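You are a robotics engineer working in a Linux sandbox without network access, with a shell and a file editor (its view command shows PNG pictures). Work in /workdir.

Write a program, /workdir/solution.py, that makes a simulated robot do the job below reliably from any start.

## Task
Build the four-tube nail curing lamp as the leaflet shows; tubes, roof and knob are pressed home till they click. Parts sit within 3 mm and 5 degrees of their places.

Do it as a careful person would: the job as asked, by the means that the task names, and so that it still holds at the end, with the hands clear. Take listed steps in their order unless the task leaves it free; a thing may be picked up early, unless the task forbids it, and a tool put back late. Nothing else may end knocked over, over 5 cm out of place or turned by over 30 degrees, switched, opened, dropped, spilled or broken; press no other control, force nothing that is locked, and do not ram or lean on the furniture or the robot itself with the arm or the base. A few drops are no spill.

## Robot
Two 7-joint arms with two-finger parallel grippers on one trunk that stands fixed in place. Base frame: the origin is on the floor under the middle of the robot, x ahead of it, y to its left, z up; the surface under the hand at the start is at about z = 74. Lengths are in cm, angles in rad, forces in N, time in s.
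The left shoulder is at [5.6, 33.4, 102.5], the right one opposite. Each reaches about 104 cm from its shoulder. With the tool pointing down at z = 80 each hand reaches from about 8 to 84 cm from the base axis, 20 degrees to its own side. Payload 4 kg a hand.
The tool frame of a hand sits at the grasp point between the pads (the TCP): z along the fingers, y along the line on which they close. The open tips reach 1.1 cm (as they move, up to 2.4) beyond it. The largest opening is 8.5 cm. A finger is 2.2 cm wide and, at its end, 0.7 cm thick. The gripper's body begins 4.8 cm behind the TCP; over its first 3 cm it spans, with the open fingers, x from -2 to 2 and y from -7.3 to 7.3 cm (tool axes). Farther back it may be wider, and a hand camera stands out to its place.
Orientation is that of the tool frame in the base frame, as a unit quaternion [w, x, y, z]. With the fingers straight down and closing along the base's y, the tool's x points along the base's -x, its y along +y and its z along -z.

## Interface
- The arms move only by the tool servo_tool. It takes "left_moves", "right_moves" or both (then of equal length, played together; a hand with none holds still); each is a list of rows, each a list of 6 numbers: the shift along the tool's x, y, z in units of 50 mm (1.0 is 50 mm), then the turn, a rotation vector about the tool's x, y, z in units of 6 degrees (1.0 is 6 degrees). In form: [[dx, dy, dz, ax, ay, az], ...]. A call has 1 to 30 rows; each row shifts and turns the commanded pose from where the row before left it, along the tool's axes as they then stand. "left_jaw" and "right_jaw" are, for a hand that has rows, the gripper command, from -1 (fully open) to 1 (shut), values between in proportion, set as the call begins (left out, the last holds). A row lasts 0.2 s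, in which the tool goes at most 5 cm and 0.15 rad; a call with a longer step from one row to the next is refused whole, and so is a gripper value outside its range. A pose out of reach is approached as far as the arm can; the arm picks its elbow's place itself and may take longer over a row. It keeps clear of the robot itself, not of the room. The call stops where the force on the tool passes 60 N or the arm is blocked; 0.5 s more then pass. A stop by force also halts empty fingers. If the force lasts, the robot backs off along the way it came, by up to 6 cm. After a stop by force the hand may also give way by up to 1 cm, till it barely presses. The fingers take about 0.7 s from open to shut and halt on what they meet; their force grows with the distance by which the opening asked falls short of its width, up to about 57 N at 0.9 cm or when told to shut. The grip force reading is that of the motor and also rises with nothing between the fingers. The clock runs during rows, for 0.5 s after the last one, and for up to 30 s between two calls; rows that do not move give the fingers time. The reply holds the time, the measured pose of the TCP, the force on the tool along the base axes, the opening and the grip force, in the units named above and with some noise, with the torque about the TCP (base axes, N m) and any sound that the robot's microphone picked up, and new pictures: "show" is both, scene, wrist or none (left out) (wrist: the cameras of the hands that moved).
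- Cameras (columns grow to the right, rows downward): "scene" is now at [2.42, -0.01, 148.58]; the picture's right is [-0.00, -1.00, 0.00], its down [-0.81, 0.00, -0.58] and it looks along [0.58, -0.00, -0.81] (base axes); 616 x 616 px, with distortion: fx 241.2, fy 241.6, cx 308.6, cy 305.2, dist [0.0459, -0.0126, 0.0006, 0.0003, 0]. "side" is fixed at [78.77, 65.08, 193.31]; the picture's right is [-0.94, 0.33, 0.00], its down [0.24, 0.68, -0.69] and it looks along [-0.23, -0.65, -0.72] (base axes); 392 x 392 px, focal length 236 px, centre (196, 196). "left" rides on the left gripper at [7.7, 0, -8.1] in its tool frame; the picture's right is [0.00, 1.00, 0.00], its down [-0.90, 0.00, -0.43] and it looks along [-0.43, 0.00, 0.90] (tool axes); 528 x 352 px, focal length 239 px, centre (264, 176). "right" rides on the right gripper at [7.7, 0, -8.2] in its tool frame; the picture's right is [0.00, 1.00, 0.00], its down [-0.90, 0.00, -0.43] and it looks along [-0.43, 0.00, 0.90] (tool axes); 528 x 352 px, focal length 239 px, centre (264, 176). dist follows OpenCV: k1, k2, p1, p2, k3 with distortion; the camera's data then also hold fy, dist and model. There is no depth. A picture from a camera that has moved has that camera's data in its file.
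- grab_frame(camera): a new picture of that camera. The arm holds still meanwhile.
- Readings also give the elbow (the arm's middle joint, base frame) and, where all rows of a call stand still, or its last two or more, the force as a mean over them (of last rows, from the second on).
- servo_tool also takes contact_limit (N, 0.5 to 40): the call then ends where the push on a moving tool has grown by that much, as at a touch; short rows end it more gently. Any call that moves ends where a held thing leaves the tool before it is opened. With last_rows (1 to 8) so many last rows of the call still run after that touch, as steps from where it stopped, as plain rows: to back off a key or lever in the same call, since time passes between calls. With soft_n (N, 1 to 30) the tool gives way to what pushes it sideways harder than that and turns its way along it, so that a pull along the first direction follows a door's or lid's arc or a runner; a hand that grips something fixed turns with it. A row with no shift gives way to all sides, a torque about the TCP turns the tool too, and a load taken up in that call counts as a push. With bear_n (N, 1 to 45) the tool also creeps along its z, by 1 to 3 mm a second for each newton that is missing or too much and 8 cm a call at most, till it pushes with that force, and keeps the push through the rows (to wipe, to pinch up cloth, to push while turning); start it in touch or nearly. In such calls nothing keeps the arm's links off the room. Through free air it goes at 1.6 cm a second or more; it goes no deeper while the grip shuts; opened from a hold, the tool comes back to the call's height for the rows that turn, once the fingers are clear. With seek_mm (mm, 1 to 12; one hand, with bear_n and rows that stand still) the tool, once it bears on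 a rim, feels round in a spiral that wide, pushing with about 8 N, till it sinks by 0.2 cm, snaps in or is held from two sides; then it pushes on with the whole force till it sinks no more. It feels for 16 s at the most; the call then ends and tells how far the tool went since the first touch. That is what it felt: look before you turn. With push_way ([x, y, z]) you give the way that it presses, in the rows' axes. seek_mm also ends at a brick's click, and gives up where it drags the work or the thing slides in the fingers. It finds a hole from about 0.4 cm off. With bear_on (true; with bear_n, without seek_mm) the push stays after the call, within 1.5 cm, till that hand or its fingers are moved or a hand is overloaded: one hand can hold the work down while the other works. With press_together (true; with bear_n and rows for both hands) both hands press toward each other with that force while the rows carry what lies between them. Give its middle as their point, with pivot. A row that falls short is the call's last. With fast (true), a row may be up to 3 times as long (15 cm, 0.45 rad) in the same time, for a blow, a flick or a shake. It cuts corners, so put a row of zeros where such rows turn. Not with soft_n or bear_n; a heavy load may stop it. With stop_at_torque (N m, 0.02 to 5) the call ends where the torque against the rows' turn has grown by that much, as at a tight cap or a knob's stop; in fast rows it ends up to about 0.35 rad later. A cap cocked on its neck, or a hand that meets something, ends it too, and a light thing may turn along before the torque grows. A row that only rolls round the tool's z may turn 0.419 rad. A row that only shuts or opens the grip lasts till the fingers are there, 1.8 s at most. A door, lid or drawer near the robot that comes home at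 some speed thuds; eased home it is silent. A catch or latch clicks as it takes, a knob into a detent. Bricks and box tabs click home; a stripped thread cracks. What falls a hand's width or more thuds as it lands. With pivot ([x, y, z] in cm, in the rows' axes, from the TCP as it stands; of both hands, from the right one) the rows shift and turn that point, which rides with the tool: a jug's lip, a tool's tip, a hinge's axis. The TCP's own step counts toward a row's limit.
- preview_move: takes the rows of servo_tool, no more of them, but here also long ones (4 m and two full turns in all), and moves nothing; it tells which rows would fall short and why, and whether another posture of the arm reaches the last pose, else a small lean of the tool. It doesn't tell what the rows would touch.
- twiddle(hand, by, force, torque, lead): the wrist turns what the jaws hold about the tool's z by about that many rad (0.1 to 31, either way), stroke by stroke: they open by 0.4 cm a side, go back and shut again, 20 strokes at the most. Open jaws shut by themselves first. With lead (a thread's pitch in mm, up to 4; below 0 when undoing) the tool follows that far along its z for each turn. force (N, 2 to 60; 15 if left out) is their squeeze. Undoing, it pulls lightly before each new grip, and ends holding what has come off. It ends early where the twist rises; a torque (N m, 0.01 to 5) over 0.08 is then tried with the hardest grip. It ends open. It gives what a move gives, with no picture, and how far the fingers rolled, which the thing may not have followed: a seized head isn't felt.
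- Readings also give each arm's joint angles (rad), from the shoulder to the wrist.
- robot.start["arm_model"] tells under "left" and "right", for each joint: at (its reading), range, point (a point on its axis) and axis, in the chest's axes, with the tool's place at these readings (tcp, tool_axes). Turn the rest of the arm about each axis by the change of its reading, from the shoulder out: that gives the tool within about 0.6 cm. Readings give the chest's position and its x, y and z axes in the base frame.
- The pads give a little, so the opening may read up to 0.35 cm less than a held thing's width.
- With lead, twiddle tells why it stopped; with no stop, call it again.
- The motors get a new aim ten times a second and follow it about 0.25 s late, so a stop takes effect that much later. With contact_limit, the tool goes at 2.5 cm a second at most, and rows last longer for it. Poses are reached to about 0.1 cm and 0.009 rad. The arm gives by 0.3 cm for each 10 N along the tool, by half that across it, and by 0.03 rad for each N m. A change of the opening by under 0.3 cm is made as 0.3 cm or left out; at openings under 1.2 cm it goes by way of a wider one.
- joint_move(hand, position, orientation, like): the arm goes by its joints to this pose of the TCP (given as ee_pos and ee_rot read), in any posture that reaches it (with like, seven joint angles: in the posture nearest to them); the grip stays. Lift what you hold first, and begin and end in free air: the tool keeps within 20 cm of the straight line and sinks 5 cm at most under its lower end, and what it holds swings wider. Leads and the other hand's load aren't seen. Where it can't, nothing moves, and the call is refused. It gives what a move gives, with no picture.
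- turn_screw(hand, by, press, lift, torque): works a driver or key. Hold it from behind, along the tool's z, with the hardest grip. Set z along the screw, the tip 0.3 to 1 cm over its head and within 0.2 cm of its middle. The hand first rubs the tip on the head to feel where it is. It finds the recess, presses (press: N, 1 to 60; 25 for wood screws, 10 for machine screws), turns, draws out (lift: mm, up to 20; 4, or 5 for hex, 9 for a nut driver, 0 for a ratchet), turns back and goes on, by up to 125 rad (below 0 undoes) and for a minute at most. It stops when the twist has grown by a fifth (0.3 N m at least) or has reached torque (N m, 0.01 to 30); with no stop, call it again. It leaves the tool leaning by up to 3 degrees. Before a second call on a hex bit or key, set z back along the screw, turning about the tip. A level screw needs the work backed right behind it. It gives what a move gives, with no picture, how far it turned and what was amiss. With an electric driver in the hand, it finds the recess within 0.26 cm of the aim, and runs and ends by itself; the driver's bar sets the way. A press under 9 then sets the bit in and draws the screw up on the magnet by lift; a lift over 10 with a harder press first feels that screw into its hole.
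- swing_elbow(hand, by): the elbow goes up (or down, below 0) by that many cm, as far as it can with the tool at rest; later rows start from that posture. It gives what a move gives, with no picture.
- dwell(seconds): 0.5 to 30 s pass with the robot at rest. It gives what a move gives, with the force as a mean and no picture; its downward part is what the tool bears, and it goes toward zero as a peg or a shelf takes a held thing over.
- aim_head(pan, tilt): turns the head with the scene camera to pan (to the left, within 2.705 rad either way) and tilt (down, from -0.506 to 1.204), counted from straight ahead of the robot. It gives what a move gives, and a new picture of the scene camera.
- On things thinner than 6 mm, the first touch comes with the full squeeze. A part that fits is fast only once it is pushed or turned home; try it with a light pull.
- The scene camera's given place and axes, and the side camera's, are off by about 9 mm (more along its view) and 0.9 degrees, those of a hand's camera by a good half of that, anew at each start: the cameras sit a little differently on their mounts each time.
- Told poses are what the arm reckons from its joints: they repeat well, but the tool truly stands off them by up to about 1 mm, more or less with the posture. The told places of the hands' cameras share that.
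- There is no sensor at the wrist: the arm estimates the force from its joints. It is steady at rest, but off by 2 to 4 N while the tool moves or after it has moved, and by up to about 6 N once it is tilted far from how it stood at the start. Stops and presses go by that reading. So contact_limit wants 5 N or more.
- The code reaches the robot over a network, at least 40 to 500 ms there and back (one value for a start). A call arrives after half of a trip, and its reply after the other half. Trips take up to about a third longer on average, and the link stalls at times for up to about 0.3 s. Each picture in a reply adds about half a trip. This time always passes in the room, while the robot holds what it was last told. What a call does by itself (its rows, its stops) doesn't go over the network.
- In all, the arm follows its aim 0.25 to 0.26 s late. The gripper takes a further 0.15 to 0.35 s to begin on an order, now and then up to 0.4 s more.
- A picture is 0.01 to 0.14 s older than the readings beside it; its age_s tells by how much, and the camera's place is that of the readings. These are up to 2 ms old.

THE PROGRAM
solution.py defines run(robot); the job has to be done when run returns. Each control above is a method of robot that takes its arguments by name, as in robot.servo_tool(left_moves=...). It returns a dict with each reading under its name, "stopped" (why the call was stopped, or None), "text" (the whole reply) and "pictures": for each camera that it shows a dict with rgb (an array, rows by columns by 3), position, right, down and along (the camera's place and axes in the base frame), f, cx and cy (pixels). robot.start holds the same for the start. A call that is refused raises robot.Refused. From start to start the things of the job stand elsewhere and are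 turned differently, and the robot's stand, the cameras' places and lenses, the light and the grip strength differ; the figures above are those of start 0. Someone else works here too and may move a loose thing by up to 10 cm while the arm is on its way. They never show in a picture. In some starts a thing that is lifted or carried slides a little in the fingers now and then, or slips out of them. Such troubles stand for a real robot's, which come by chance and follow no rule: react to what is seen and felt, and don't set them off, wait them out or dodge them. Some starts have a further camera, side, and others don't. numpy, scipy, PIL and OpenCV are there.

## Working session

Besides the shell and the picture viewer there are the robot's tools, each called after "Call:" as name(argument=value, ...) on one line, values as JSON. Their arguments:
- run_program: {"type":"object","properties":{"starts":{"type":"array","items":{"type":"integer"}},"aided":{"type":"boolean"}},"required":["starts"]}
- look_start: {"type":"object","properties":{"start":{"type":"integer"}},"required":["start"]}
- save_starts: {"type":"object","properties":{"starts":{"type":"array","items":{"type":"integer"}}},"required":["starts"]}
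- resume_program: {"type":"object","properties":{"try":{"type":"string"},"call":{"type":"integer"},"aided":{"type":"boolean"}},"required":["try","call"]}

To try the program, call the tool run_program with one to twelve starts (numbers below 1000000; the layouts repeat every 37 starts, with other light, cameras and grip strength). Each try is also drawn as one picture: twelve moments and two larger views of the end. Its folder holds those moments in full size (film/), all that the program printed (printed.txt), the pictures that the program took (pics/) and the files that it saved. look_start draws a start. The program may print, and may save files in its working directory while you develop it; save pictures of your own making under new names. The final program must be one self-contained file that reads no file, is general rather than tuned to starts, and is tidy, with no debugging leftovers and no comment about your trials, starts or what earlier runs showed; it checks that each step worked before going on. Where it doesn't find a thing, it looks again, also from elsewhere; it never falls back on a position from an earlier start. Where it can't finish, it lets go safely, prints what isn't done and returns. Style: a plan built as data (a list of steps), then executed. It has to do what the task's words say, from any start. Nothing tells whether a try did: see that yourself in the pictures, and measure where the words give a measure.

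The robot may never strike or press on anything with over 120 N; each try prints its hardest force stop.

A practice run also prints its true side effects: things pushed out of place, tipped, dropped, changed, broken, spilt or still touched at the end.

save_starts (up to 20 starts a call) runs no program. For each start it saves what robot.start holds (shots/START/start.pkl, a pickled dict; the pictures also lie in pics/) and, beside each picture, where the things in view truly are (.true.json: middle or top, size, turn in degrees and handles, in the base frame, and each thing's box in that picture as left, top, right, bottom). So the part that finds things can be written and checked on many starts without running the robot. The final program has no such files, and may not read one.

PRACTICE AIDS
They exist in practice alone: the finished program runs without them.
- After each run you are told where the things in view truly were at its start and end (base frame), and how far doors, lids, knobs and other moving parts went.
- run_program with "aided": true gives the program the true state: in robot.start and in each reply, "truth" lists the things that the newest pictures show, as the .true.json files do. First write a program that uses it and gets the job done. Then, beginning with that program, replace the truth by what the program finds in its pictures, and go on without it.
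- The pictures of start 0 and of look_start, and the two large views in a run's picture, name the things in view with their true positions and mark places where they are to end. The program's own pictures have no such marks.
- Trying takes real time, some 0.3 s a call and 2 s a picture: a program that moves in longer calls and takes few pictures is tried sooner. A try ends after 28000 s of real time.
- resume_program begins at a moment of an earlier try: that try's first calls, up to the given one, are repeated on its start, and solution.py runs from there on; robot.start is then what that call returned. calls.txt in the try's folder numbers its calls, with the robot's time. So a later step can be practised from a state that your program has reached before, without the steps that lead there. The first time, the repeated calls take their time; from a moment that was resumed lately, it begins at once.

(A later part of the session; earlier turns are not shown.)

```bash
cd /workdir && ls -la . src dev runs && cat src/10_geometry.py src/20_arm.py src/30_hand.py
```

```text
.:
total 68
drwxr-xr-x  8 agent agent  4096 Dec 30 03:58 .
drwxr-xr-x 22 root  root   4096 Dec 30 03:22 ..
drwxr-xr-x  2 agent agent  4096 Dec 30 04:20 dev
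drwxr-xr-x  2 agent agent  4096 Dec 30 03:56 pics
drwxr-xr-x 12 agent agent  4096 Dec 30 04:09 runs
drwxr-xr-x 39 agent agent  4096 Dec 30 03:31 shots
-rw-r--r--  1 agent agent 28035 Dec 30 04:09 solution.py
drwxr-xr-x  2 agent agent  4096 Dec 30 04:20 src
drwxr-xr-x  3 agent agent  4096 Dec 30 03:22 start0
-rw-r--r--  1 agent agent   880 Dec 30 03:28 survey.py
-rw-r--r--  1 agent agent   694 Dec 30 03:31 survey2.py

dev:
total 84
drwxr-xr-x 2 agent agent 4096 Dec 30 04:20 .
drwxr-xr-x 8 agent agent 4096 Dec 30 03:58 ..
-rw-r--r-- 1 agent agent 2633 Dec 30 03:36 ba.py
-rw-r--r-- 1 agent agent  176 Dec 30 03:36 cal_left.npy
-rw-r--r-- 1 agent agent  176 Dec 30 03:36 cal_right.npy
-rw-r--r-- 1 agent agent 3076 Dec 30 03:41 explib.py
-rw-r--r-- 1 agent agent 1579 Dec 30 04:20 fit_body.py
-rw-r--r-- 1 agent agent  815 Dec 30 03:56 layouts.py
-rw-r--r-- 1 agent agent 1200 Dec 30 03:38 leaf.py
-rw-r--r-- 1 agent agent  224 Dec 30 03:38 leafplane.npy
-rw-r--r-- 1 agent agent 1735 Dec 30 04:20 lib.py
-rw-r--r-- 1 agent agent  707 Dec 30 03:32 mont.py
-rw-r--r-- 1 agent agent  256 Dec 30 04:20 mount2_right.npy
-rw-r--r-- 1 agent agent 1208 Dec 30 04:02 plan_all.py
-rwxr-xr-x 1 agent agent  163 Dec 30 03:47 pr.sh
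-rw-r--r-- 1 agent agent  937 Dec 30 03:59 rec.py
-rw-r--r-- 1 agent agent 1400 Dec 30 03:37 rect.py
-rw-r--r-- 1 agent agent 2968 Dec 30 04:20 shapefit.py
-rw-r--r-- 1 agent agent  894 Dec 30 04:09 truth.py
-rw-r--r-- 1 agent agent 1389 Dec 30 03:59 x1.py
-rw-r--r-- 1 agent agent 3197 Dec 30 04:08 x2.py

runs:
total 48
drwxr-xr-x 12 agent agent 4096 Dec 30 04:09 .
drwxr-xr-x  8 agent agent 4096 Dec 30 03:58 ..
drwxr-xr-x  3 agent agent 4096 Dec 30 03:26 002_start1
drwxr-xr-x  4 agent agent 4096 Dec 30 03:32 004_start2
drwxr-xr-x  4 agent agent 4096 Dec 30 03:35 005_start2
drwxr-xr-x  4 agent agent 4096 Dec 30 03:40 006_start2
drwxr-xr-x  4 agent agent 4096 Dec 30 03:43 007_start2
drwxr-xr-x  4 agent agent 4096 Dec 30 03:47 008_start2
drwxr-xr-x  4 agent agent 4096 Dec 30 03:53 009_start2
drwxr-xr-x  4 agent agent 4096 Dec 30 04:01 010_start2
drwxr-xr-x  4 agent agent 4096 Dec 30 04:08 011_start2
drwxr-xr-x  4 agent agent 4096 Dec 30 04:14 012_start2

src:
total 56
drwxr-xr-x 2 agent agent 4096 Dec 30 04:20 .
drwxr-xr-x 8 agent agent 4096 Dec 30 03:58 ..
-rw-r--r-- 1 agent agent 1746 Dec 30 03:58 10_geometry.py
-rw-r--r-- 1 agent agent 5940 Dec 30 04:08 20_arm.py
-rw-r--r-- 1 agent agent 2971 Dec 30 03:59 30_hand.py
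-rw-r--r-- 1 agent agent 3663 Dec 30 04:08 40_parts.py
-rw-r--r-- 1 agent agent 5982 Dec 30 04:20 42_shapes.py
-rw-r--r-- 1 agent agent 6943 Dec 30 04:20 44_fit.py
-rw-r--r-- 1 agent agent 5432 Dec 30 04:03 50_choose.py
-rw-r--r-- 1 agent agent 3255 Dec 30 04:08 60_travel.py
"""Build the four-tube nail curing lamp: pan, tubes, walls, roof, knob.

Lengths are in cm and poses are 4x4 matrices in the robot's base frame.
"""
import itertools
from dataclasses import dataclass, field

import cv2
import numpy as np
from scipy.ndimage import gaussian_filter1d, map_coordinates
from scipy.spatial.transform import Rotation


class Trouble(Exception):
    """A step did not work out."""


# ---------------------------------------------------------------- geometry

UP = np.array([0.0, 0.0, 1.0])


def pose(rotation=np.eye(3), position=(0, 0, 0)):
    T = np.eye(4)
    T[:3, :3], T[:3, 3] = rotation, position
    return T


def shift(x, y, z):
    return pose(position=(x, y, z))


def turn(axis, degrees):
    return pose(Rotation.from_euler(axis, degrees, degrees=True).as_matrix())


def nudge(step):
    """Pose from a shift and a rotation vector."""
    return pose(cv2.Rodrigues(np.array(step[3:], float))[0], step[:3])


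def inverse(T):
    return pose(T[:3, :3].T, -T[:3, :3].T @ T[:3, 3])


def apply(T, points):
    return np.asarray(points, float) @ T[:3, :3].T + T[:3, 3]


def moved(T, by):
    return pose(T[:3, :3], T[:3, 3] + by)


def raised(T, by):
    return moved(T, by * UP)


def rotation_vector(R):
    return Rotation.from_matrix(R[:3, :3]).as_rotvec()


def apart(A, B):
    """Distance and angle (degrees) between two poses."""
    angle = np.linalg.norm(rotation_vector(inverse(A) @ B))
    return np.linalg.norm(A[:3, 3] - B[:3, 3]), np.degrees(angle)


def heading(vector):
    return np.degrees(np.arctan2(vector[1], vector[0]))


def tilt(T):
    return np.degrees(np.arccos(np.clip(T[2, 2], -1, 1)))


def unit(v):
    return v / np.maximum(np.linalg.norm(v, axis=-1, keepdims=True), 1e-9)


# ---------------------------------------------------------------- the arms

FULL_GAP = 8.53
SWIVELS = np.radians(np.arange(-40, 81, 10))


def finger_reach(gap):
    """How far the fingertips stand beyond the TCP at this opening."""
    return np.sqrt(5.7 ** 2 - (gap / 2 - 0.7) ** 2) - 3.347


def hand_balls(gap):
    """Balls (x, y, z, radius) in the tool frame that cover gripper and camera."""
    half, tip = gap / 2, finger_reach(gap)
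    finger = [(0, half + 0.5, tip - 1.2, 1.2), (0, half + 0.7, tip - 3.2, 1.4),
              (0, half + 1.2, tip - 5.4, 2.0), (0, 0.5 * half + 3.6, -6.3, 2.0)]
    mirrored = [(x, -y, z, r) for x, y, z, r in finger]
    return np.array(finger + mirrored + [
        (0, 0, -9.5, 4.3), (0, 0, -14, 4.6), (0, 0, -19, 4.7), (0, 0, -25, 4.8),
        (7.9, 1.2, -9.8, 2.4), (7.9, -1.2, -9.8, 2.4), (5.5, 0, -12.5, 2.5)])


def placed_balls(T, balls):
    return np.c_[apply(T, balls[:, :3]), balls[:, 3]]


def clearance(balls, others):
    """Least gap between two sets of balls; the first may be a stack of sets."""
    gaps = np.linalg.norm(balls[..., :, None, :3] - others[:, :3], axis=-1)
    return (gaps - balls[..., :, None, 3] - others[:, 3]).min(axis=(-1, -2))


def zyz(R):
    """Euler angles about z, y, z of a stack of rotations, the middle one positive."""
    return np.stack([np.arctan2(R[:, 1, 2], R[:, 0, 2]), np.arccos(np.clip(R[:, 2, 2], -1, 1)),
                     np.arctan2(R[:, 2, 1], -R[:, 2, 0])], axis=1)


class Arm:
    """An arm as a ball shoulder, a hinge elbow and a ball wrist."""

    def __init__(self, model, chest):
        T, points, axes = np.eye(4), [], []
        for at, point, axis in zip(model["at"], np.array(model["point"]), np.array(model["axis"])):
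            points.append(apply(T, point))
            axes.append(T[:3, :3] @ axis)
            R = cv2.Rodrigues(-at * unit(axis))[0]
            T = T @ pose(R, point - R @ point)
        tool = T @ pose(np.array(model["tool_axes"]).T, model["tcp"])
        self.sign = np.sign(np.sum(axes, axis=1))
        self.range = np.array(model["range"])
        self.shoulder = chest + (*points[0][:2], points[1][2])
        self.upper = points[3][2] - points[1][2]
        self.fore = points[5][2] - points[3][2]
        self.palm = tool[2, 3] - points[5][2]
        self.flange = np.round(tool[:3, :3])

    def forward(self, q):
        """Elbow, wrist and tool pose at these joint angles."""
        a = q * self.sign
        upper = Rotation.from_euler("ZYZ", a[:3]).as_matrix()
        fore = upper @ Rotation.from_euler("Y", a[3]).as_matrix()
        R = fore @ Rotation.from_euler("ZYZ", a[4:]).as_matrix() @ self.flange
        elbow = self.shoulder + self.upper * upper[:, 2]
        wrist = elbow + self.fore * fore[:, 2]
        return elbow, wrist, pose(R, wrist + self.palm * R[:, 2])

    def link_balls(self, elbow, wrist):
        steps = np.linspace(0, 1, 6)[:, None]
        elbow, wrist = elbow[..., None, :], wrist[..., None, :]
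        centres = np.concatenate([self.shoulder + steps[2:] * (elbow - self.shoulder),
                                  elbow + steps[1:] * (wrist - elbow)], axis=-2)
        return np.concatenate([centres, np.full(centres.shape[:-1] + (1,), 6.0)], axis=-1)

    def eased(self, T):
        """The pose drawn in towards the shoulder until the arm has some stretch left."""
        out = T[:3, 3] - self.palm * T[:3, 2] - self.shoulder
        allowed = np.sqrt(max((self.upper + self.fore - 2.5) ** 2 - out[2] ** 2, 0))
        out[2] = 0
        return moved(T, -unit(out) * np.clip(np.linalg.norm(out) - allowed, 0, 14))

    def postures(self, T):
        """For each elbow swivel: joint angles, how awkward they are, and the links' balls."""
        wrist = T[:3, 3] - self.palm * T[:3, 2]
        span = np.linalg.norm(wrist - self.shoulder)
        slack = self.upper + self.fore - span
        if slack < 0.3 or span < 26:
            return None
        along = (wrist - self.shoulder) / span
        left = unit(np.cross(UP, along))
        foot = (self.upper ** 2 - self.fore ** 2 + span ** 2) / (2 * span)
        ring = (np.cos(SWIVELS)[:, None] * np.cross(along, left)
                + np.sin(SWIVELS)[:, None] * left * np.sign(self.shoulder[1]))
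        elbow = self.shoulder + foot * along + np.sqrt(self.upper ** 2 - foot ** 2) * ring
        z1, z2 = unit(elbow - self.shoulder), unit(wrist - elbow)
        hinge = unit(np.cross(z1, z2))
        upper = np.stack([np.cross(hinge, z1), hinge, z1], axis=2)
        fore = np.stack([np.cross(hinge, z2), hinge, z2], axis=2)
        q = self.sign * np.c_[zyz(upper), np.arccos(np.sum(z1 * z2, axis=1)),
                              zyz(fore.transpose(0, 2, 1) @ T[:3, :3] @ self.flange.T)]
        room = np.minimum(q - self.range[:, 0], self.range[:, 1] - q)
        room = np.minimum(np.delete(room, 3, axis=1).min(axis=1), np.abs(q[:, 5]) - 0.1)
        room = np.minimum(room, self.range[3, 1] + 0.1 - q[:, 3])
        cost = (0.6 * (SWIVELS - 0.35) ** 2 + 30 * np.maximum(0.35 - room, 0) ** 2
                + 0.25 * max(3 - slack, 0) ** 2 + np.where(room < 0.08, np.inf, 0))
        return q, cost, self.link_balls(elbow, wrist)

    def posture_for(self, poses, others=None):
        """Cost and joint angles of the easiest posture for a short path of tool poses."""
        options = [self.postures(T) for T in poses]
        if any(option is None for option in options):
            return np.inf, None
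        cost = np.max([option[1] for option in options], axis=0)
        for (q0, _, _), (q1, _, _) in zip(options, options[1:]):
            cost[np.abs(q1 - q0).max(axis=1) > 2] = np.inf
        if others is not None:
            gap = np.min([clearance(option[2], others) for option in options], axis=0)
            cost += 0.05 * np.maximum(8 - gap, 0) ** 2 + np.where(gap < 1.5, np.inf, 0)
        best = np.argmin(cost)
        return cost[best], options[0][0][best]


class Hand:
    """One arm with its gripper and camera. Both hands share one dict of readings."""

    def __init__(self, robot, name, readings):
        self.robot, self.name, self.readings = robot, name, readings
        self.arm = Arm(robot.start["arm_model"][name], np.array(robot.start["chest position"]))
        self.other = None
        self.mount = inverse(self.tool) @ told_camera(robot.start["pictures"][name])
        self.told_mount = self.mount.copy()

    @property
    def tool(self):
        w, x, y, z = self.readings[self.name + "_ee_rot"]
        return pose(Rotation.from_quat([x, y, z, w]).as_matrix(), self.readings[self.name + "_ee_pos"])

    @property
    def gap(self):
        return self.readings[self.name + "_finger_gap"]

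    @property
    def force(self):
        return np.array(self.readings[self.name + "_ft_force"])

    @property
    def joints(self):
        return np.array(self.readings[self.name + "_joint angles"])

    def balls(self):
        elbow, wrist, _ = self.arm.forward(self.joints)
        return np.r_[self.arm.link_balls(elbow, wrist), placed_balls(self.tool, hand_balls(self.gap))]

    def servo(self, rows, gap=None, **options):
        if gap is not None:
            options[self.name + "_jaw"] = float(np.clip(1 - 2 * gap / FULL_GAP, -1, 1))
        for first in range(0, len(rows), 30):
            reply = self.robot.servo_tool(**{self.name + "_moves": rows[first:first + 30]}, **options)
            self.readings.update(reply)
            if reply["stopped"] or "out of reach" in reply["text"]:
                break
        return reply

    def move(self, target, stride=4.0, rest=0, **options):
        """Go straight to a tool pose, by rows of at most `stride`."""
        here = self.tool
        way = target[:3, 3] - here[:3, 3]
        spin = rotation_vector(inverse(here) @ target)
        count = int(max(1, np.ceil(np.linalg.norm(way) / stride), np.ceil(np.linalg.norm(spin) / 0.12)))
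        R, rows = here[:3, :3], []
        for _ in range(count):
            rows.append([*(R.T @ way / count / 5).tolist(), *(np.degrees(spin) / count / 6).tolist()])
            R = R @ cv2.Rodrigues(spin / count)[0]
        return self.servo(rows + [[0.0] * 6] * rest, **options)

    def move_by(self, way, **options):
        return self.move(moved(self.tool, way), **options)

    def rest(self, rows=3, **options):
        return self.servo([[0.0] * 6] * rows, **options)

    def swing(self, target, joints):
        x, y, z, w = Rotation.from_matrix(target[:3, :3]).as_quat().tolist()
        reply = self.robot.joint_move(hand=self.name, position=target[:3, 3].tolist(),
                                      orientation=[w, x, y, z], like=joints.tolist())
        self.readings.update(reply)
        return reply


def told_camera(picture):
    axes = np.array([picture["right"], picture["down"], picture["along"]]).T
    return pose(Rotation.from_matrix(axes).as_matrix(), picture["position"])
```

```bash
cd /workdir && cat src/40_parts.py src/42_shapes.py src/44_fit.py
```

```text
# ---------------------------------------------------------------- the lamp and its parts
# The body's frame lies under the middle of its base plate, y towards the socket housing.
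# Every part's frame is parallel to it once the part is in its place.

FLOOR, HOUSING_FACE, HOUSING_BACK, HOUSING_TOP = 1.1, 5.0, 10.5, 9.2
SHAFT = (7.0, 7.75)

# Opposite corners of each part's bounding box.
BOUNDS = {"pan": ((-9.5, -6.7, 0), (9.5, 6.7, 1.6)), "tube": ((-1.6, -7.75, -1), (1.6, 7.75, 1)),
          "wall": ((-0.2, -7.25, 0), (0.2, 7.25, 7.7)), "roof": ((-11.9, -6.95, 0), (11.9, 6.95, 2.8)),
          "knob": ((-1.1, -1.1, 0), (1.1, 1.1, 1.6))}


def part_balls(kind):
    low, high = np.array(BOUNDS[kind])
    axes = [np.linspace(a, b, 2 + int((b - a) / 5)) for a, b in zip(low, high)]
    return np.array([(*point, 0.1) for point in itertools.product(*axes)])


@dataclass
class Grip:
    """A way to hold a part: the tool's pose in the part's frame."""
    tool: np.ndarray
    width: float
    opening: float
    cost: float
    twist: float = 0.0  # degrees by which the jaws may stand askew while they take the part


def grip(spot, facing, lean, width, opening, cost=0.0, twist=0.0):
    """Fingertips reach down to `spot`; the camera stands towards `facing`, and the wrist leans that way."""
    lift = 1.1 * abs(np.sin(np.radians(lean)))
    tool = (raised(shift(*spot), lift) @ turn("z", facing) @ turn("y", lean) @ turn("x", 180)
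            @ shift(0, 0, -finger_reach(width)))
    return Grip(tool, width, opening, cost + 0.1 * twist ** 2, twist)


GRIPS = {
    "pan": [grip((0, -6.5, 0.45), facing, lean, 0.4, 2.6, (lean / 10) ** 2)
            for facing in (0, 180) for lean in (-15, 0, 15)],
    "tube": [grip((0, 5.1, -0.8), -90, lean, 3.2, 4.3, ((lean - 20) / 12) ** 2)
             for lean in (5, 10, 15, 20, 25, 30, 35)],
    "wall": [grip((0, 0, 5.6), facing, lean, 0.4, 2.2, (lean / 20) ** 2, twist)
             for facing in (90, -90) for lean in (-30, -20, -10, 0, 10, 20, 25)
             for twist in (0, -3, 3, -6, 6, -8, 8)],
    "roof": [grip((0, 0, 1.4), facing, lean, 1.4, 4.0, (lean / 10) ** 2, twist)
             for facing in (0, 180) for lean in (-20, -10, 0, 10, 20) for twist in (0, -4, 4)]
            + [grip((0, 0, 1.4), facing, lean, 7.0, FULL_GAP, 2 + (lean / 10) ** 2)
               for facing in (90, -90) for lean in (-20, -10, 0, 10, 20)],
    "knob": [grip((0, 0, 0.25), facing, lean, 2.2, 4.5, (lean / 14) ** 2 + 0.3 * (lean < 0))
             for facing in range(0, 360, 15) for lean in (-25, -15, 0, 10, 20, 25, 30)],
}

# Turns about the upright that leave a part looking the same.
SYMMETRY = {"pan": (0,), "tube": (0,), "wall": (0, 180), "roof": (0, 180), "knob": range(0, 360, 15)}

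# From above its place a part comes down to this point (body frame, from its place) and then goes straight in.
LEAD_IN = {"pan": (0, -0.6, 2.5), "tube": (0, -2.3, 0), "wall": (0, 0, 2.0),
           "roof": (0, -0.1, 2.0), "knob": (0, 0, 2.0)}
RISE = {"pan": 9, "tube": 8, "wall": 9, "roof": 3, "knob": 3}


@dataclass
class Step:
    name: str
    kind: str
    seat: np.ndarray


PLAN = [
    Step("mirror pan", "pan", shift(0, -1.7, FLOOR)),
    Step("lower left tube", "tube", shift(-8.1, -1.55, 5.2)),
    Step("lower right tube", "tube", shift(8.1, -1.55, 5.2)),
    Step("upper left tube", "tube", shift(-2.7, -1.55, 7.2)),
    Step("upper right tube", "tube", shift(2.7, -1.55, 7.2)),
    Step("left wall", "wall", shift(-11.2, -2.6, FLOOR)),
    Step("right wall", "wall", shift(11.2, -2.6, FLOOR)),
    Step("roof", "roof", shift(0, -2.1, 8.0)),
    Step("timer knob", "knob", shift(*SHAFT, HOUSING_TOP)),
]


# ---------------------------------------------------------------- outlines of the things
# An edge runs from a to b between two faces. Its cue names what sets the inner side apart.

ANY, DARK, PINK, PURPLE, GOLD = range(5)


def edge(a, b, normal, other, cue, radius=0.0, outward=None):
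    outward = np.add(normal, other) if outward is None else outward
    return [(np.array(a, float), np.array(b, float), normal, other, outward, cue, radius)]


def block(low, high, cue, radius=0.0, without=()):
    """Edges of a box, apart from those of the faces named in `without`, such as "-z"."""
    edges, bounds = [], np.array([low, high], float)
    for along in range(3):
        i, j = (along + 1) % 3, (along + 2) % 3
        for si, sj in itertools.product((0, 1), repeat=2):
            if {"-+"[si] + "xyz"[i], "-+"[sj] + "xyz"[j]} & set(without):
                continue
            ends = bounds + np.eye(3)[along] * [[radius], [-radius]]
            ends[:, i], ends[:, j] = bounds[si, i], bounds[sj, j]
            edges += edge(*ends, np.eye(3)[i] * (2 * si - 1), np.eye(3)[j] * (2 * sj - 1), cue, radius)
    return edges


def patch(centre, half_a, half_b, cue):
    """Edges of a flat mark that faces towards half_a x half_b."""
    centre, half_a, half_b = np.array([centre, half_a, half_b], float)
    normal = unit(np.cross(half_a, half_b))
    return [e for out, along in ((half_a, half_b), (-half_a, half_b), (half_b, half_a), (-half_b, half_a))
            for e in edge(centre + out - along, centre + out + along, normal, normal, cue, outward=out)]


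def rod(a, b, radius, cue):
    """The two contours of a cylinder."""
    none = np.zeros(3)
    return edge(a, b, none, none, cue, radius) + edge(b, a, none, none, cue, radius)


def rim(z, radius, facing, cue):
    angles = np.linspace(0, 2 * np.pi, 25)
    ring = np.c_[np.cos(angles), np.sin(angles), np.zeros(25)]
    return [e for a, b in zip(ring, ring[1:])
            for e in edge(radius * a + z * UP, radius * b + z * UP, facing * UP, unit(a + b), cue)]


class Shape:
    """Points along a thing's edges, and the boxes with which it hides what lies behind it."""

    def __init__(self, edges, boxes=(), spacing=0.5):
        rows = []
        for index, (a, b, normal, other, outward, cue, radius) in enumerate(edges):
            count = max(1, int(np.linalg.norm(b - a) / spacing))
            for share in (np.arange(count) + 0.5) / count:
                rows.append([*(a + share * (b - a)), *unit(b - a), *normal, *other, *outward, cue, radius, index])
        rows = np.array(rows)
        self.point, self.tangent, self.normal, self.other, self.outward = np.split(rows[:, :15], 5, axis=1)
        self.cue, self.radius, self.index = rows[:, 15].astype(int), rows[:, 16], rows[:, 17].astype(int)
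        self.boxes = np.array(boxes, float).reshape(-1, 2, 3)


def both_sides(low, high):
    return [(low, high), ((-high[0], *low[1:]), (-low[0], *high[1:]))]


def body_shape():
    plate = ((-12.2, -10.5, 0), (12.2, 10.5, FLOOR))
    housing = ((-12.2, HOUSING_FACE, FLOOR), (12.2, HOUSING_BACK, HOUSING_TOP))
    tracks = both_sides((10.65, -10.2, FLOOR), (11.75, HOUSING_FACE, 2.3))
    edges = block(*plate, ANY, 0.3, ["-z"]) + block(*housing, ANY, 0.4, ["-z"])
    for track in tracks:
        edges += block(*track, ANY, without=["-z", "+y"])
    for x in (-11.2, 11.2):
        edges += patch((x, -2.6, 2.3), (0.25, 0, 0), (0, 7.35, 0), DARK)
    for step in PLAN:
        if step.kind == "tube":
            edges += patch((step.seat[0, 3], HOUSING_FACE, step.seat[2, 3]), (1.35, 0, 0), (0, 0, 0.45), DARK)
    edges += rod((*SHAFT, HOUSING_TOP), (*SHAFT, HOUSING_TOP + 1), 0.3, DARK)
    return Shape(edges, [plate, housing] + tracks, 0.6)


def pan_shape():
    plate, lip = ((-9.5, -6.3, 0), (9.5, 6.7, 0.3)), ((-9.5, -6.7, 0), (9.5, -6.3, 1.6))
    return Shape(block(*plate, ANY, without=["-z", "-y"]) + block(*lip, PINK), [plate, lip])


def tube_shape():
    base, post = ((-1.6, 3.75, -1), (1.6, 6.55, 1)), ((-0.6, 6.55, -0.4), (0.6, 7.75, 0.4))
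    glass = ((-1.05, -7.6, -0.4), (1.05, 3.75, 0.4))
    edges = block(*base, PURPLE, 0.2) + block(*post, PURPLE, without=["-y"])
    for x in (-0.65, 0.65):
        edges += rod((x, -7.2, 0), (x, 3.7, 0), 0.6, ANY)
    return Shape(edges, [base, post, glass], 0.35)


def wall_shape():
    return Shape(block(*BOUNDS["wall"], PINK), [BOUNDS["wall"]], 0.35)


def roof_shape():
    sheet, handle = ((-11.9, -6.95, 0.9), (11.9, 6.95, 1.2)), ((-3.5, -0.7, 1.2), (3.5, 0.7, 2.8))
    return Shape(block(*sheet, PINK, without=["-z"]) + block(*handle, ANY, 0.2, ["-z"]), [sheet, handle])


def knob_shape():
    edges = rod((0, 0, 0), (0, 0, 1.6), 1.1, GOLD) + rim(1.6, 1.1, 1, GOLD) + rim(0, 1.1, -1, GOLD)
    return Shape(edges, spacing=0.2)


# Outline of an open finger as the hand's camera sees it, in the tool frame.
FINGER_OUTLINE = [
    [(-1.1, 4.27, -2.5), (-1.1, 4.27, 0.95)], [(-1.1, 4.27, 0.95), (1.1, 4.27, 0.95)],
    [(1.1, 4.27, 0.95), (1.1, 4.97, 0.95)], [(1.1, 4.97, 0.95), (1.1, 4.97, 0.2)]]


def finger_shape():
    edges, eye = [], np.array([7.7, 0, -8.1])
    for side in (1, -1):
        for a, b in np.array(FINGER_OUTLINE) * (1, side, 1):
            edges += edge(a, b, eye - a, a - eye, DARK, outward=side * np.cross(eye - a, b - a))
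    return Shape(edges, spacing=0.2)


def finger_boxes(gap):
    half, tip = gap / 2, finger_reach(gap)
    boxes = [((-1.2, half - 0.02, tip - 3.8), (1.2, half + 0.8, tip)),
             ((-1.2, half + 0.7, tip - 3.8), (1.2, half + 1.6, tip - 0.8)),
             ((-2.1, half + 0.1, -9), (2.1, half + 5, tip - 3.5)),
             ((-2.1, 0, -9), (2.1, half + 0.1, tip - 5.2))]
    return np.array(boxes + [((low[0], -high[1], low[2]), (high[0], -low[1], high[2])) for low, high in boxes])


SHAPES = {"body": body_shape(), "pan": pan_shape(), "tube": tube_shape(), "wall": wall_shape(),
          "roof": roof_shape(), "knob": knob_shape(), "fingers": finger_shape()}


# ---------------------------------------------------------------- fitting outlines to pictures

class View:
    """A picture from a hand's camera, with the tool pose at which it was taken."""

    def __init__(self, hand, picture, tool, gap):
        self.hand, self.tool, self.gap = hand, tool, gap
        self.raw = picture["rgb"].astype(np.float32)
        self.focal = picture["f"]
        self.centre = np.array([picture["cx"], picture["cy"]]) - 0.5

    @property
    def camera(self):
        return self.tool @ self.hand.mount

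    def pixels(self, seen):
        """Pixel positions of points given in the camera's frame."""
        return seen[..., :2] / np.maximum(seen[..., 2:], 0.5) * self.focal + self.centre

    def inside(self, pixels, margin=3):
        return np.all((pixels > margin) & (pixels < np.array(self.raw.shape[1::-1]) - 1 - margin), axis=-1)

    def colours(self, pixels):
        """White-balanced colours at a two-dimensional array of pixel positions."""
        found = cv2.remap(self.raw, pixels.astype(np.float32), None, cv2.INTER_LINEAR, borderMode=cv2.BORDER_REPLICATE)
        return found * self.hand.balance


def cue_levels(rgb):
    """For each cue, a level that is higher on the thing than round it."""
    r, g, b = np.moveaxis(np.log(rgb + 12), -1, 0)
    return np.stack([0 * r, -g, np.minimum(r - g, 2 * (b - g) + 0.2), np.minimum(b - g, 4 * (r - g) + 0.2), r - b])


def hidden(eye, points, boxes):
    """Which points are screened from the eye by any of the boxes."""
    if not len(boxes):
        return np.zeros(len(points), bool)
    ray = points - eye
    ray[np.abs(ray) < 1e-9] = 1e-9
    a, b = (boxes[:, 0, None] + 0.02 - eye) / ray, (boxes[:, 1, None] - 0.02 - eye) / ray
    enter, leave = np.minimum(a, b).max(axis=-1), np.maximum(a, b).min(axis=-1)
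    return ((enter < leave) & (leave > 0) & (enter < 1 - 0.12 / np.linalg.norm(ray, axis=-1))).any(axis=0)


def visible_outline(shape, T, view, screens):
    """The edge points that a view should show: position, tangent, outward way, cue, sample number."""
    eye = apply(inverse(T), view.camera[:3, 3])
    sight = unit(eye - shape.point)
    facing = np.stack([np.sum(shape.normal * sight, axis=1), np.sum(shape.other * sight, axis=1)])
    is_rod = ~shape.normal.any(axis=1)
    crease = (facing.min(axis=0) > 0.02) & np.any(shape.normal != shape.other, axis=1)
    across = unit(np.cross(shape.tangent, sight))
    across *= np.where(np.sum(across * shape.outward, axis=1) < 0, -1, 1)[:, None]
    bulge = np.where(crease[:, None], unit(shape.outward), across)
    point = shape.point + shape.radius[:, None] * (bulge - shape.normal - shape.other)
    keep = np.flatnonzero(is_rod | (facing.max(axis=0) > 0.02))
    keep = keep[view.inside(view.pixels(apply(inverse(view.camera) @ T, point[keep])))]
    keep = keep[~hidden(eye, (shape.point + shape.radius[:, None] * across * is_rod[:, None])[keep], shape.boxes)]
    for frame, boxes in screens:
        keep = keep[~hidden(apply(inverse(frame) @ T, eye), apply(inverse(frame) @ T, point[keep]), boxes)]
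    return point[keep], shape.tangent[keep], across[keep], np.where(crease, ANY, shape.cue)[keep], keep


def seek_edges(view, to_camera, outline, spread):
    """Look across each edge point for the edge: offsets in pixels, weights, and the offsets' derivatives."""
    point, tangent, across, cue, _ = outline
    seen = apply(to_camera, point)
    pixel = view.pixels(seen)
    along = unit(view.pixels(apply(to_camera, point + 0.05 * tangent)) - pixel)
    normal = along[:, ::-1] * (1, -1)
    normal *= np.sign(np.sum(normal * (view.pixels(apply(to_camera, point + 0.05 * across)) - pixel), axis=1))[:, None]
    steps = np.arange(-np.ceil(2.2 * spread) - 3, np.ceil(2.2 * spread) + 3.1)
    line = pixel[:, None] + steps[:, None] * normal[:, None]
    profile = sum(view.colours(line + side * along[:, None]) for side in (-1.2, 0, 1.2)) / 3
    slope = np.linalg.norm(profile[:, 2:] - profile[:, :-2], axis=-1) / 3.5
    before, strength, after = slope[:, :-2], slope[:, 1:-1], slope[:, 2:]
    level = cue_levels(profile)[cue, np.arange(len(cue))]
    fits = (cue[:, None] == ANY) | (level[:, :-4] + level[:, 1:-3] - level[:, 3:-1] - level[:, 4:] > 0.04)
    peak = (strength >= before) & (strength > after) & (strength > 1.8) & fits
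    offset = steps[2:-2] + 0.5 * (after - before) / np.maximum(2 * strength - before - after, 1e-3)
    weight = peak * strength / (strength + 6)
    pick = np.arange(len(cue)), np.argmax(weight * np.exp(-0.5 * (steps[2:-2] / spread) ** 2), axis=1)
    gradient = np.c_[normal, -np.sum(normal * seen[:, :2], axis=1) / seen[:, 2]] * view.focal / seen[:, 2:]
    by_camera = -np.c_[gradient, np.cross(seen, gradient)]
    gradient = gradient @ to_camera[:3, :3]
    return np.where(peak[pick], offset[pick], 99), weight[pick], np.c_[gradient, np.cross(point, gradient)], by_camera


def leeway(*values):
    """Standard deviations of a pose: three in cm, then three in degrees."""
    return np.r_[values[:3], np.radians(values[3:])] + 1e-6


def difference(A, B):
    D = inverse(A) @ B
    return np.r_[D[:3, 3], cv2.Rodrigues(D[:3, :3])[0].ravel()]


@dataclass
class Fit:
    pose: np.ndarray
    support: float  # share of the expected edge points that were found
    count: int
    doubt: np.ndarray  # standard deviations of the pose


PIXEL_NOISE = 1.2  # generous, as the errors along one edge go together


def edge_equations(shape, T, view, screens, spread):
    """Weighted edge offsets of one view with their derivatives by the thing's and the camera's pose."""
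    if shape is not SHAPES["fingers"]:
        screens = [*screens, (view.tool, finger_boxes(view.gap))]
    outline = visible_outline(shape, T, view, screens)
    if not len(outline[0]):
        return np.zeros(0), np.zeros((0, 6)), np.zeros((0, 6)), np.zeros(0)
    offset, weight, by_thing, by_camera = seek_edges(view, inverse(view.camera) @ T, outline, spread)
    root = np.sqrt(weight / (1 + (offset / (0.6 * spread)) ** 2) ** 2) / PIXEL_NOISE
    found = np.minimum(2.5 * weight, 1) * np.exp(-0.5 * (offset / 0.9) ** 2)
    return offset * root, by_thing * root[:, None], by_camera * root[:, None], found


def fit(shape, guess, views, sigma, screens=(), spread=5.0, start=None):
    """Refine a pose until the thing's edges lie on those in the pictures; `sigma` ties it to the guess."""
    T = guess if start is None else start
    for spread in np.r_[np.geomspace(spread, 1.2, 7), 1.2, 1.2]:
        parts = [edge_equations(shape, T, view, screens, spread) for view in views]
        offset, J, _, found = (np.concatenate(column) for column in zip(*parts))
        information = J.T @ J + np.diag(sigma ** -2)
        T = T @ nudge(np.linalg.solve(information, J.T @ offset - difference(guess, T) / sigma ** 2))
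    doubt = np.sqrt(np.diag(np.linalg.inv(information)))
    return Fit(T, found.sum() / max(len(found), 12), len(found), doubt)
```

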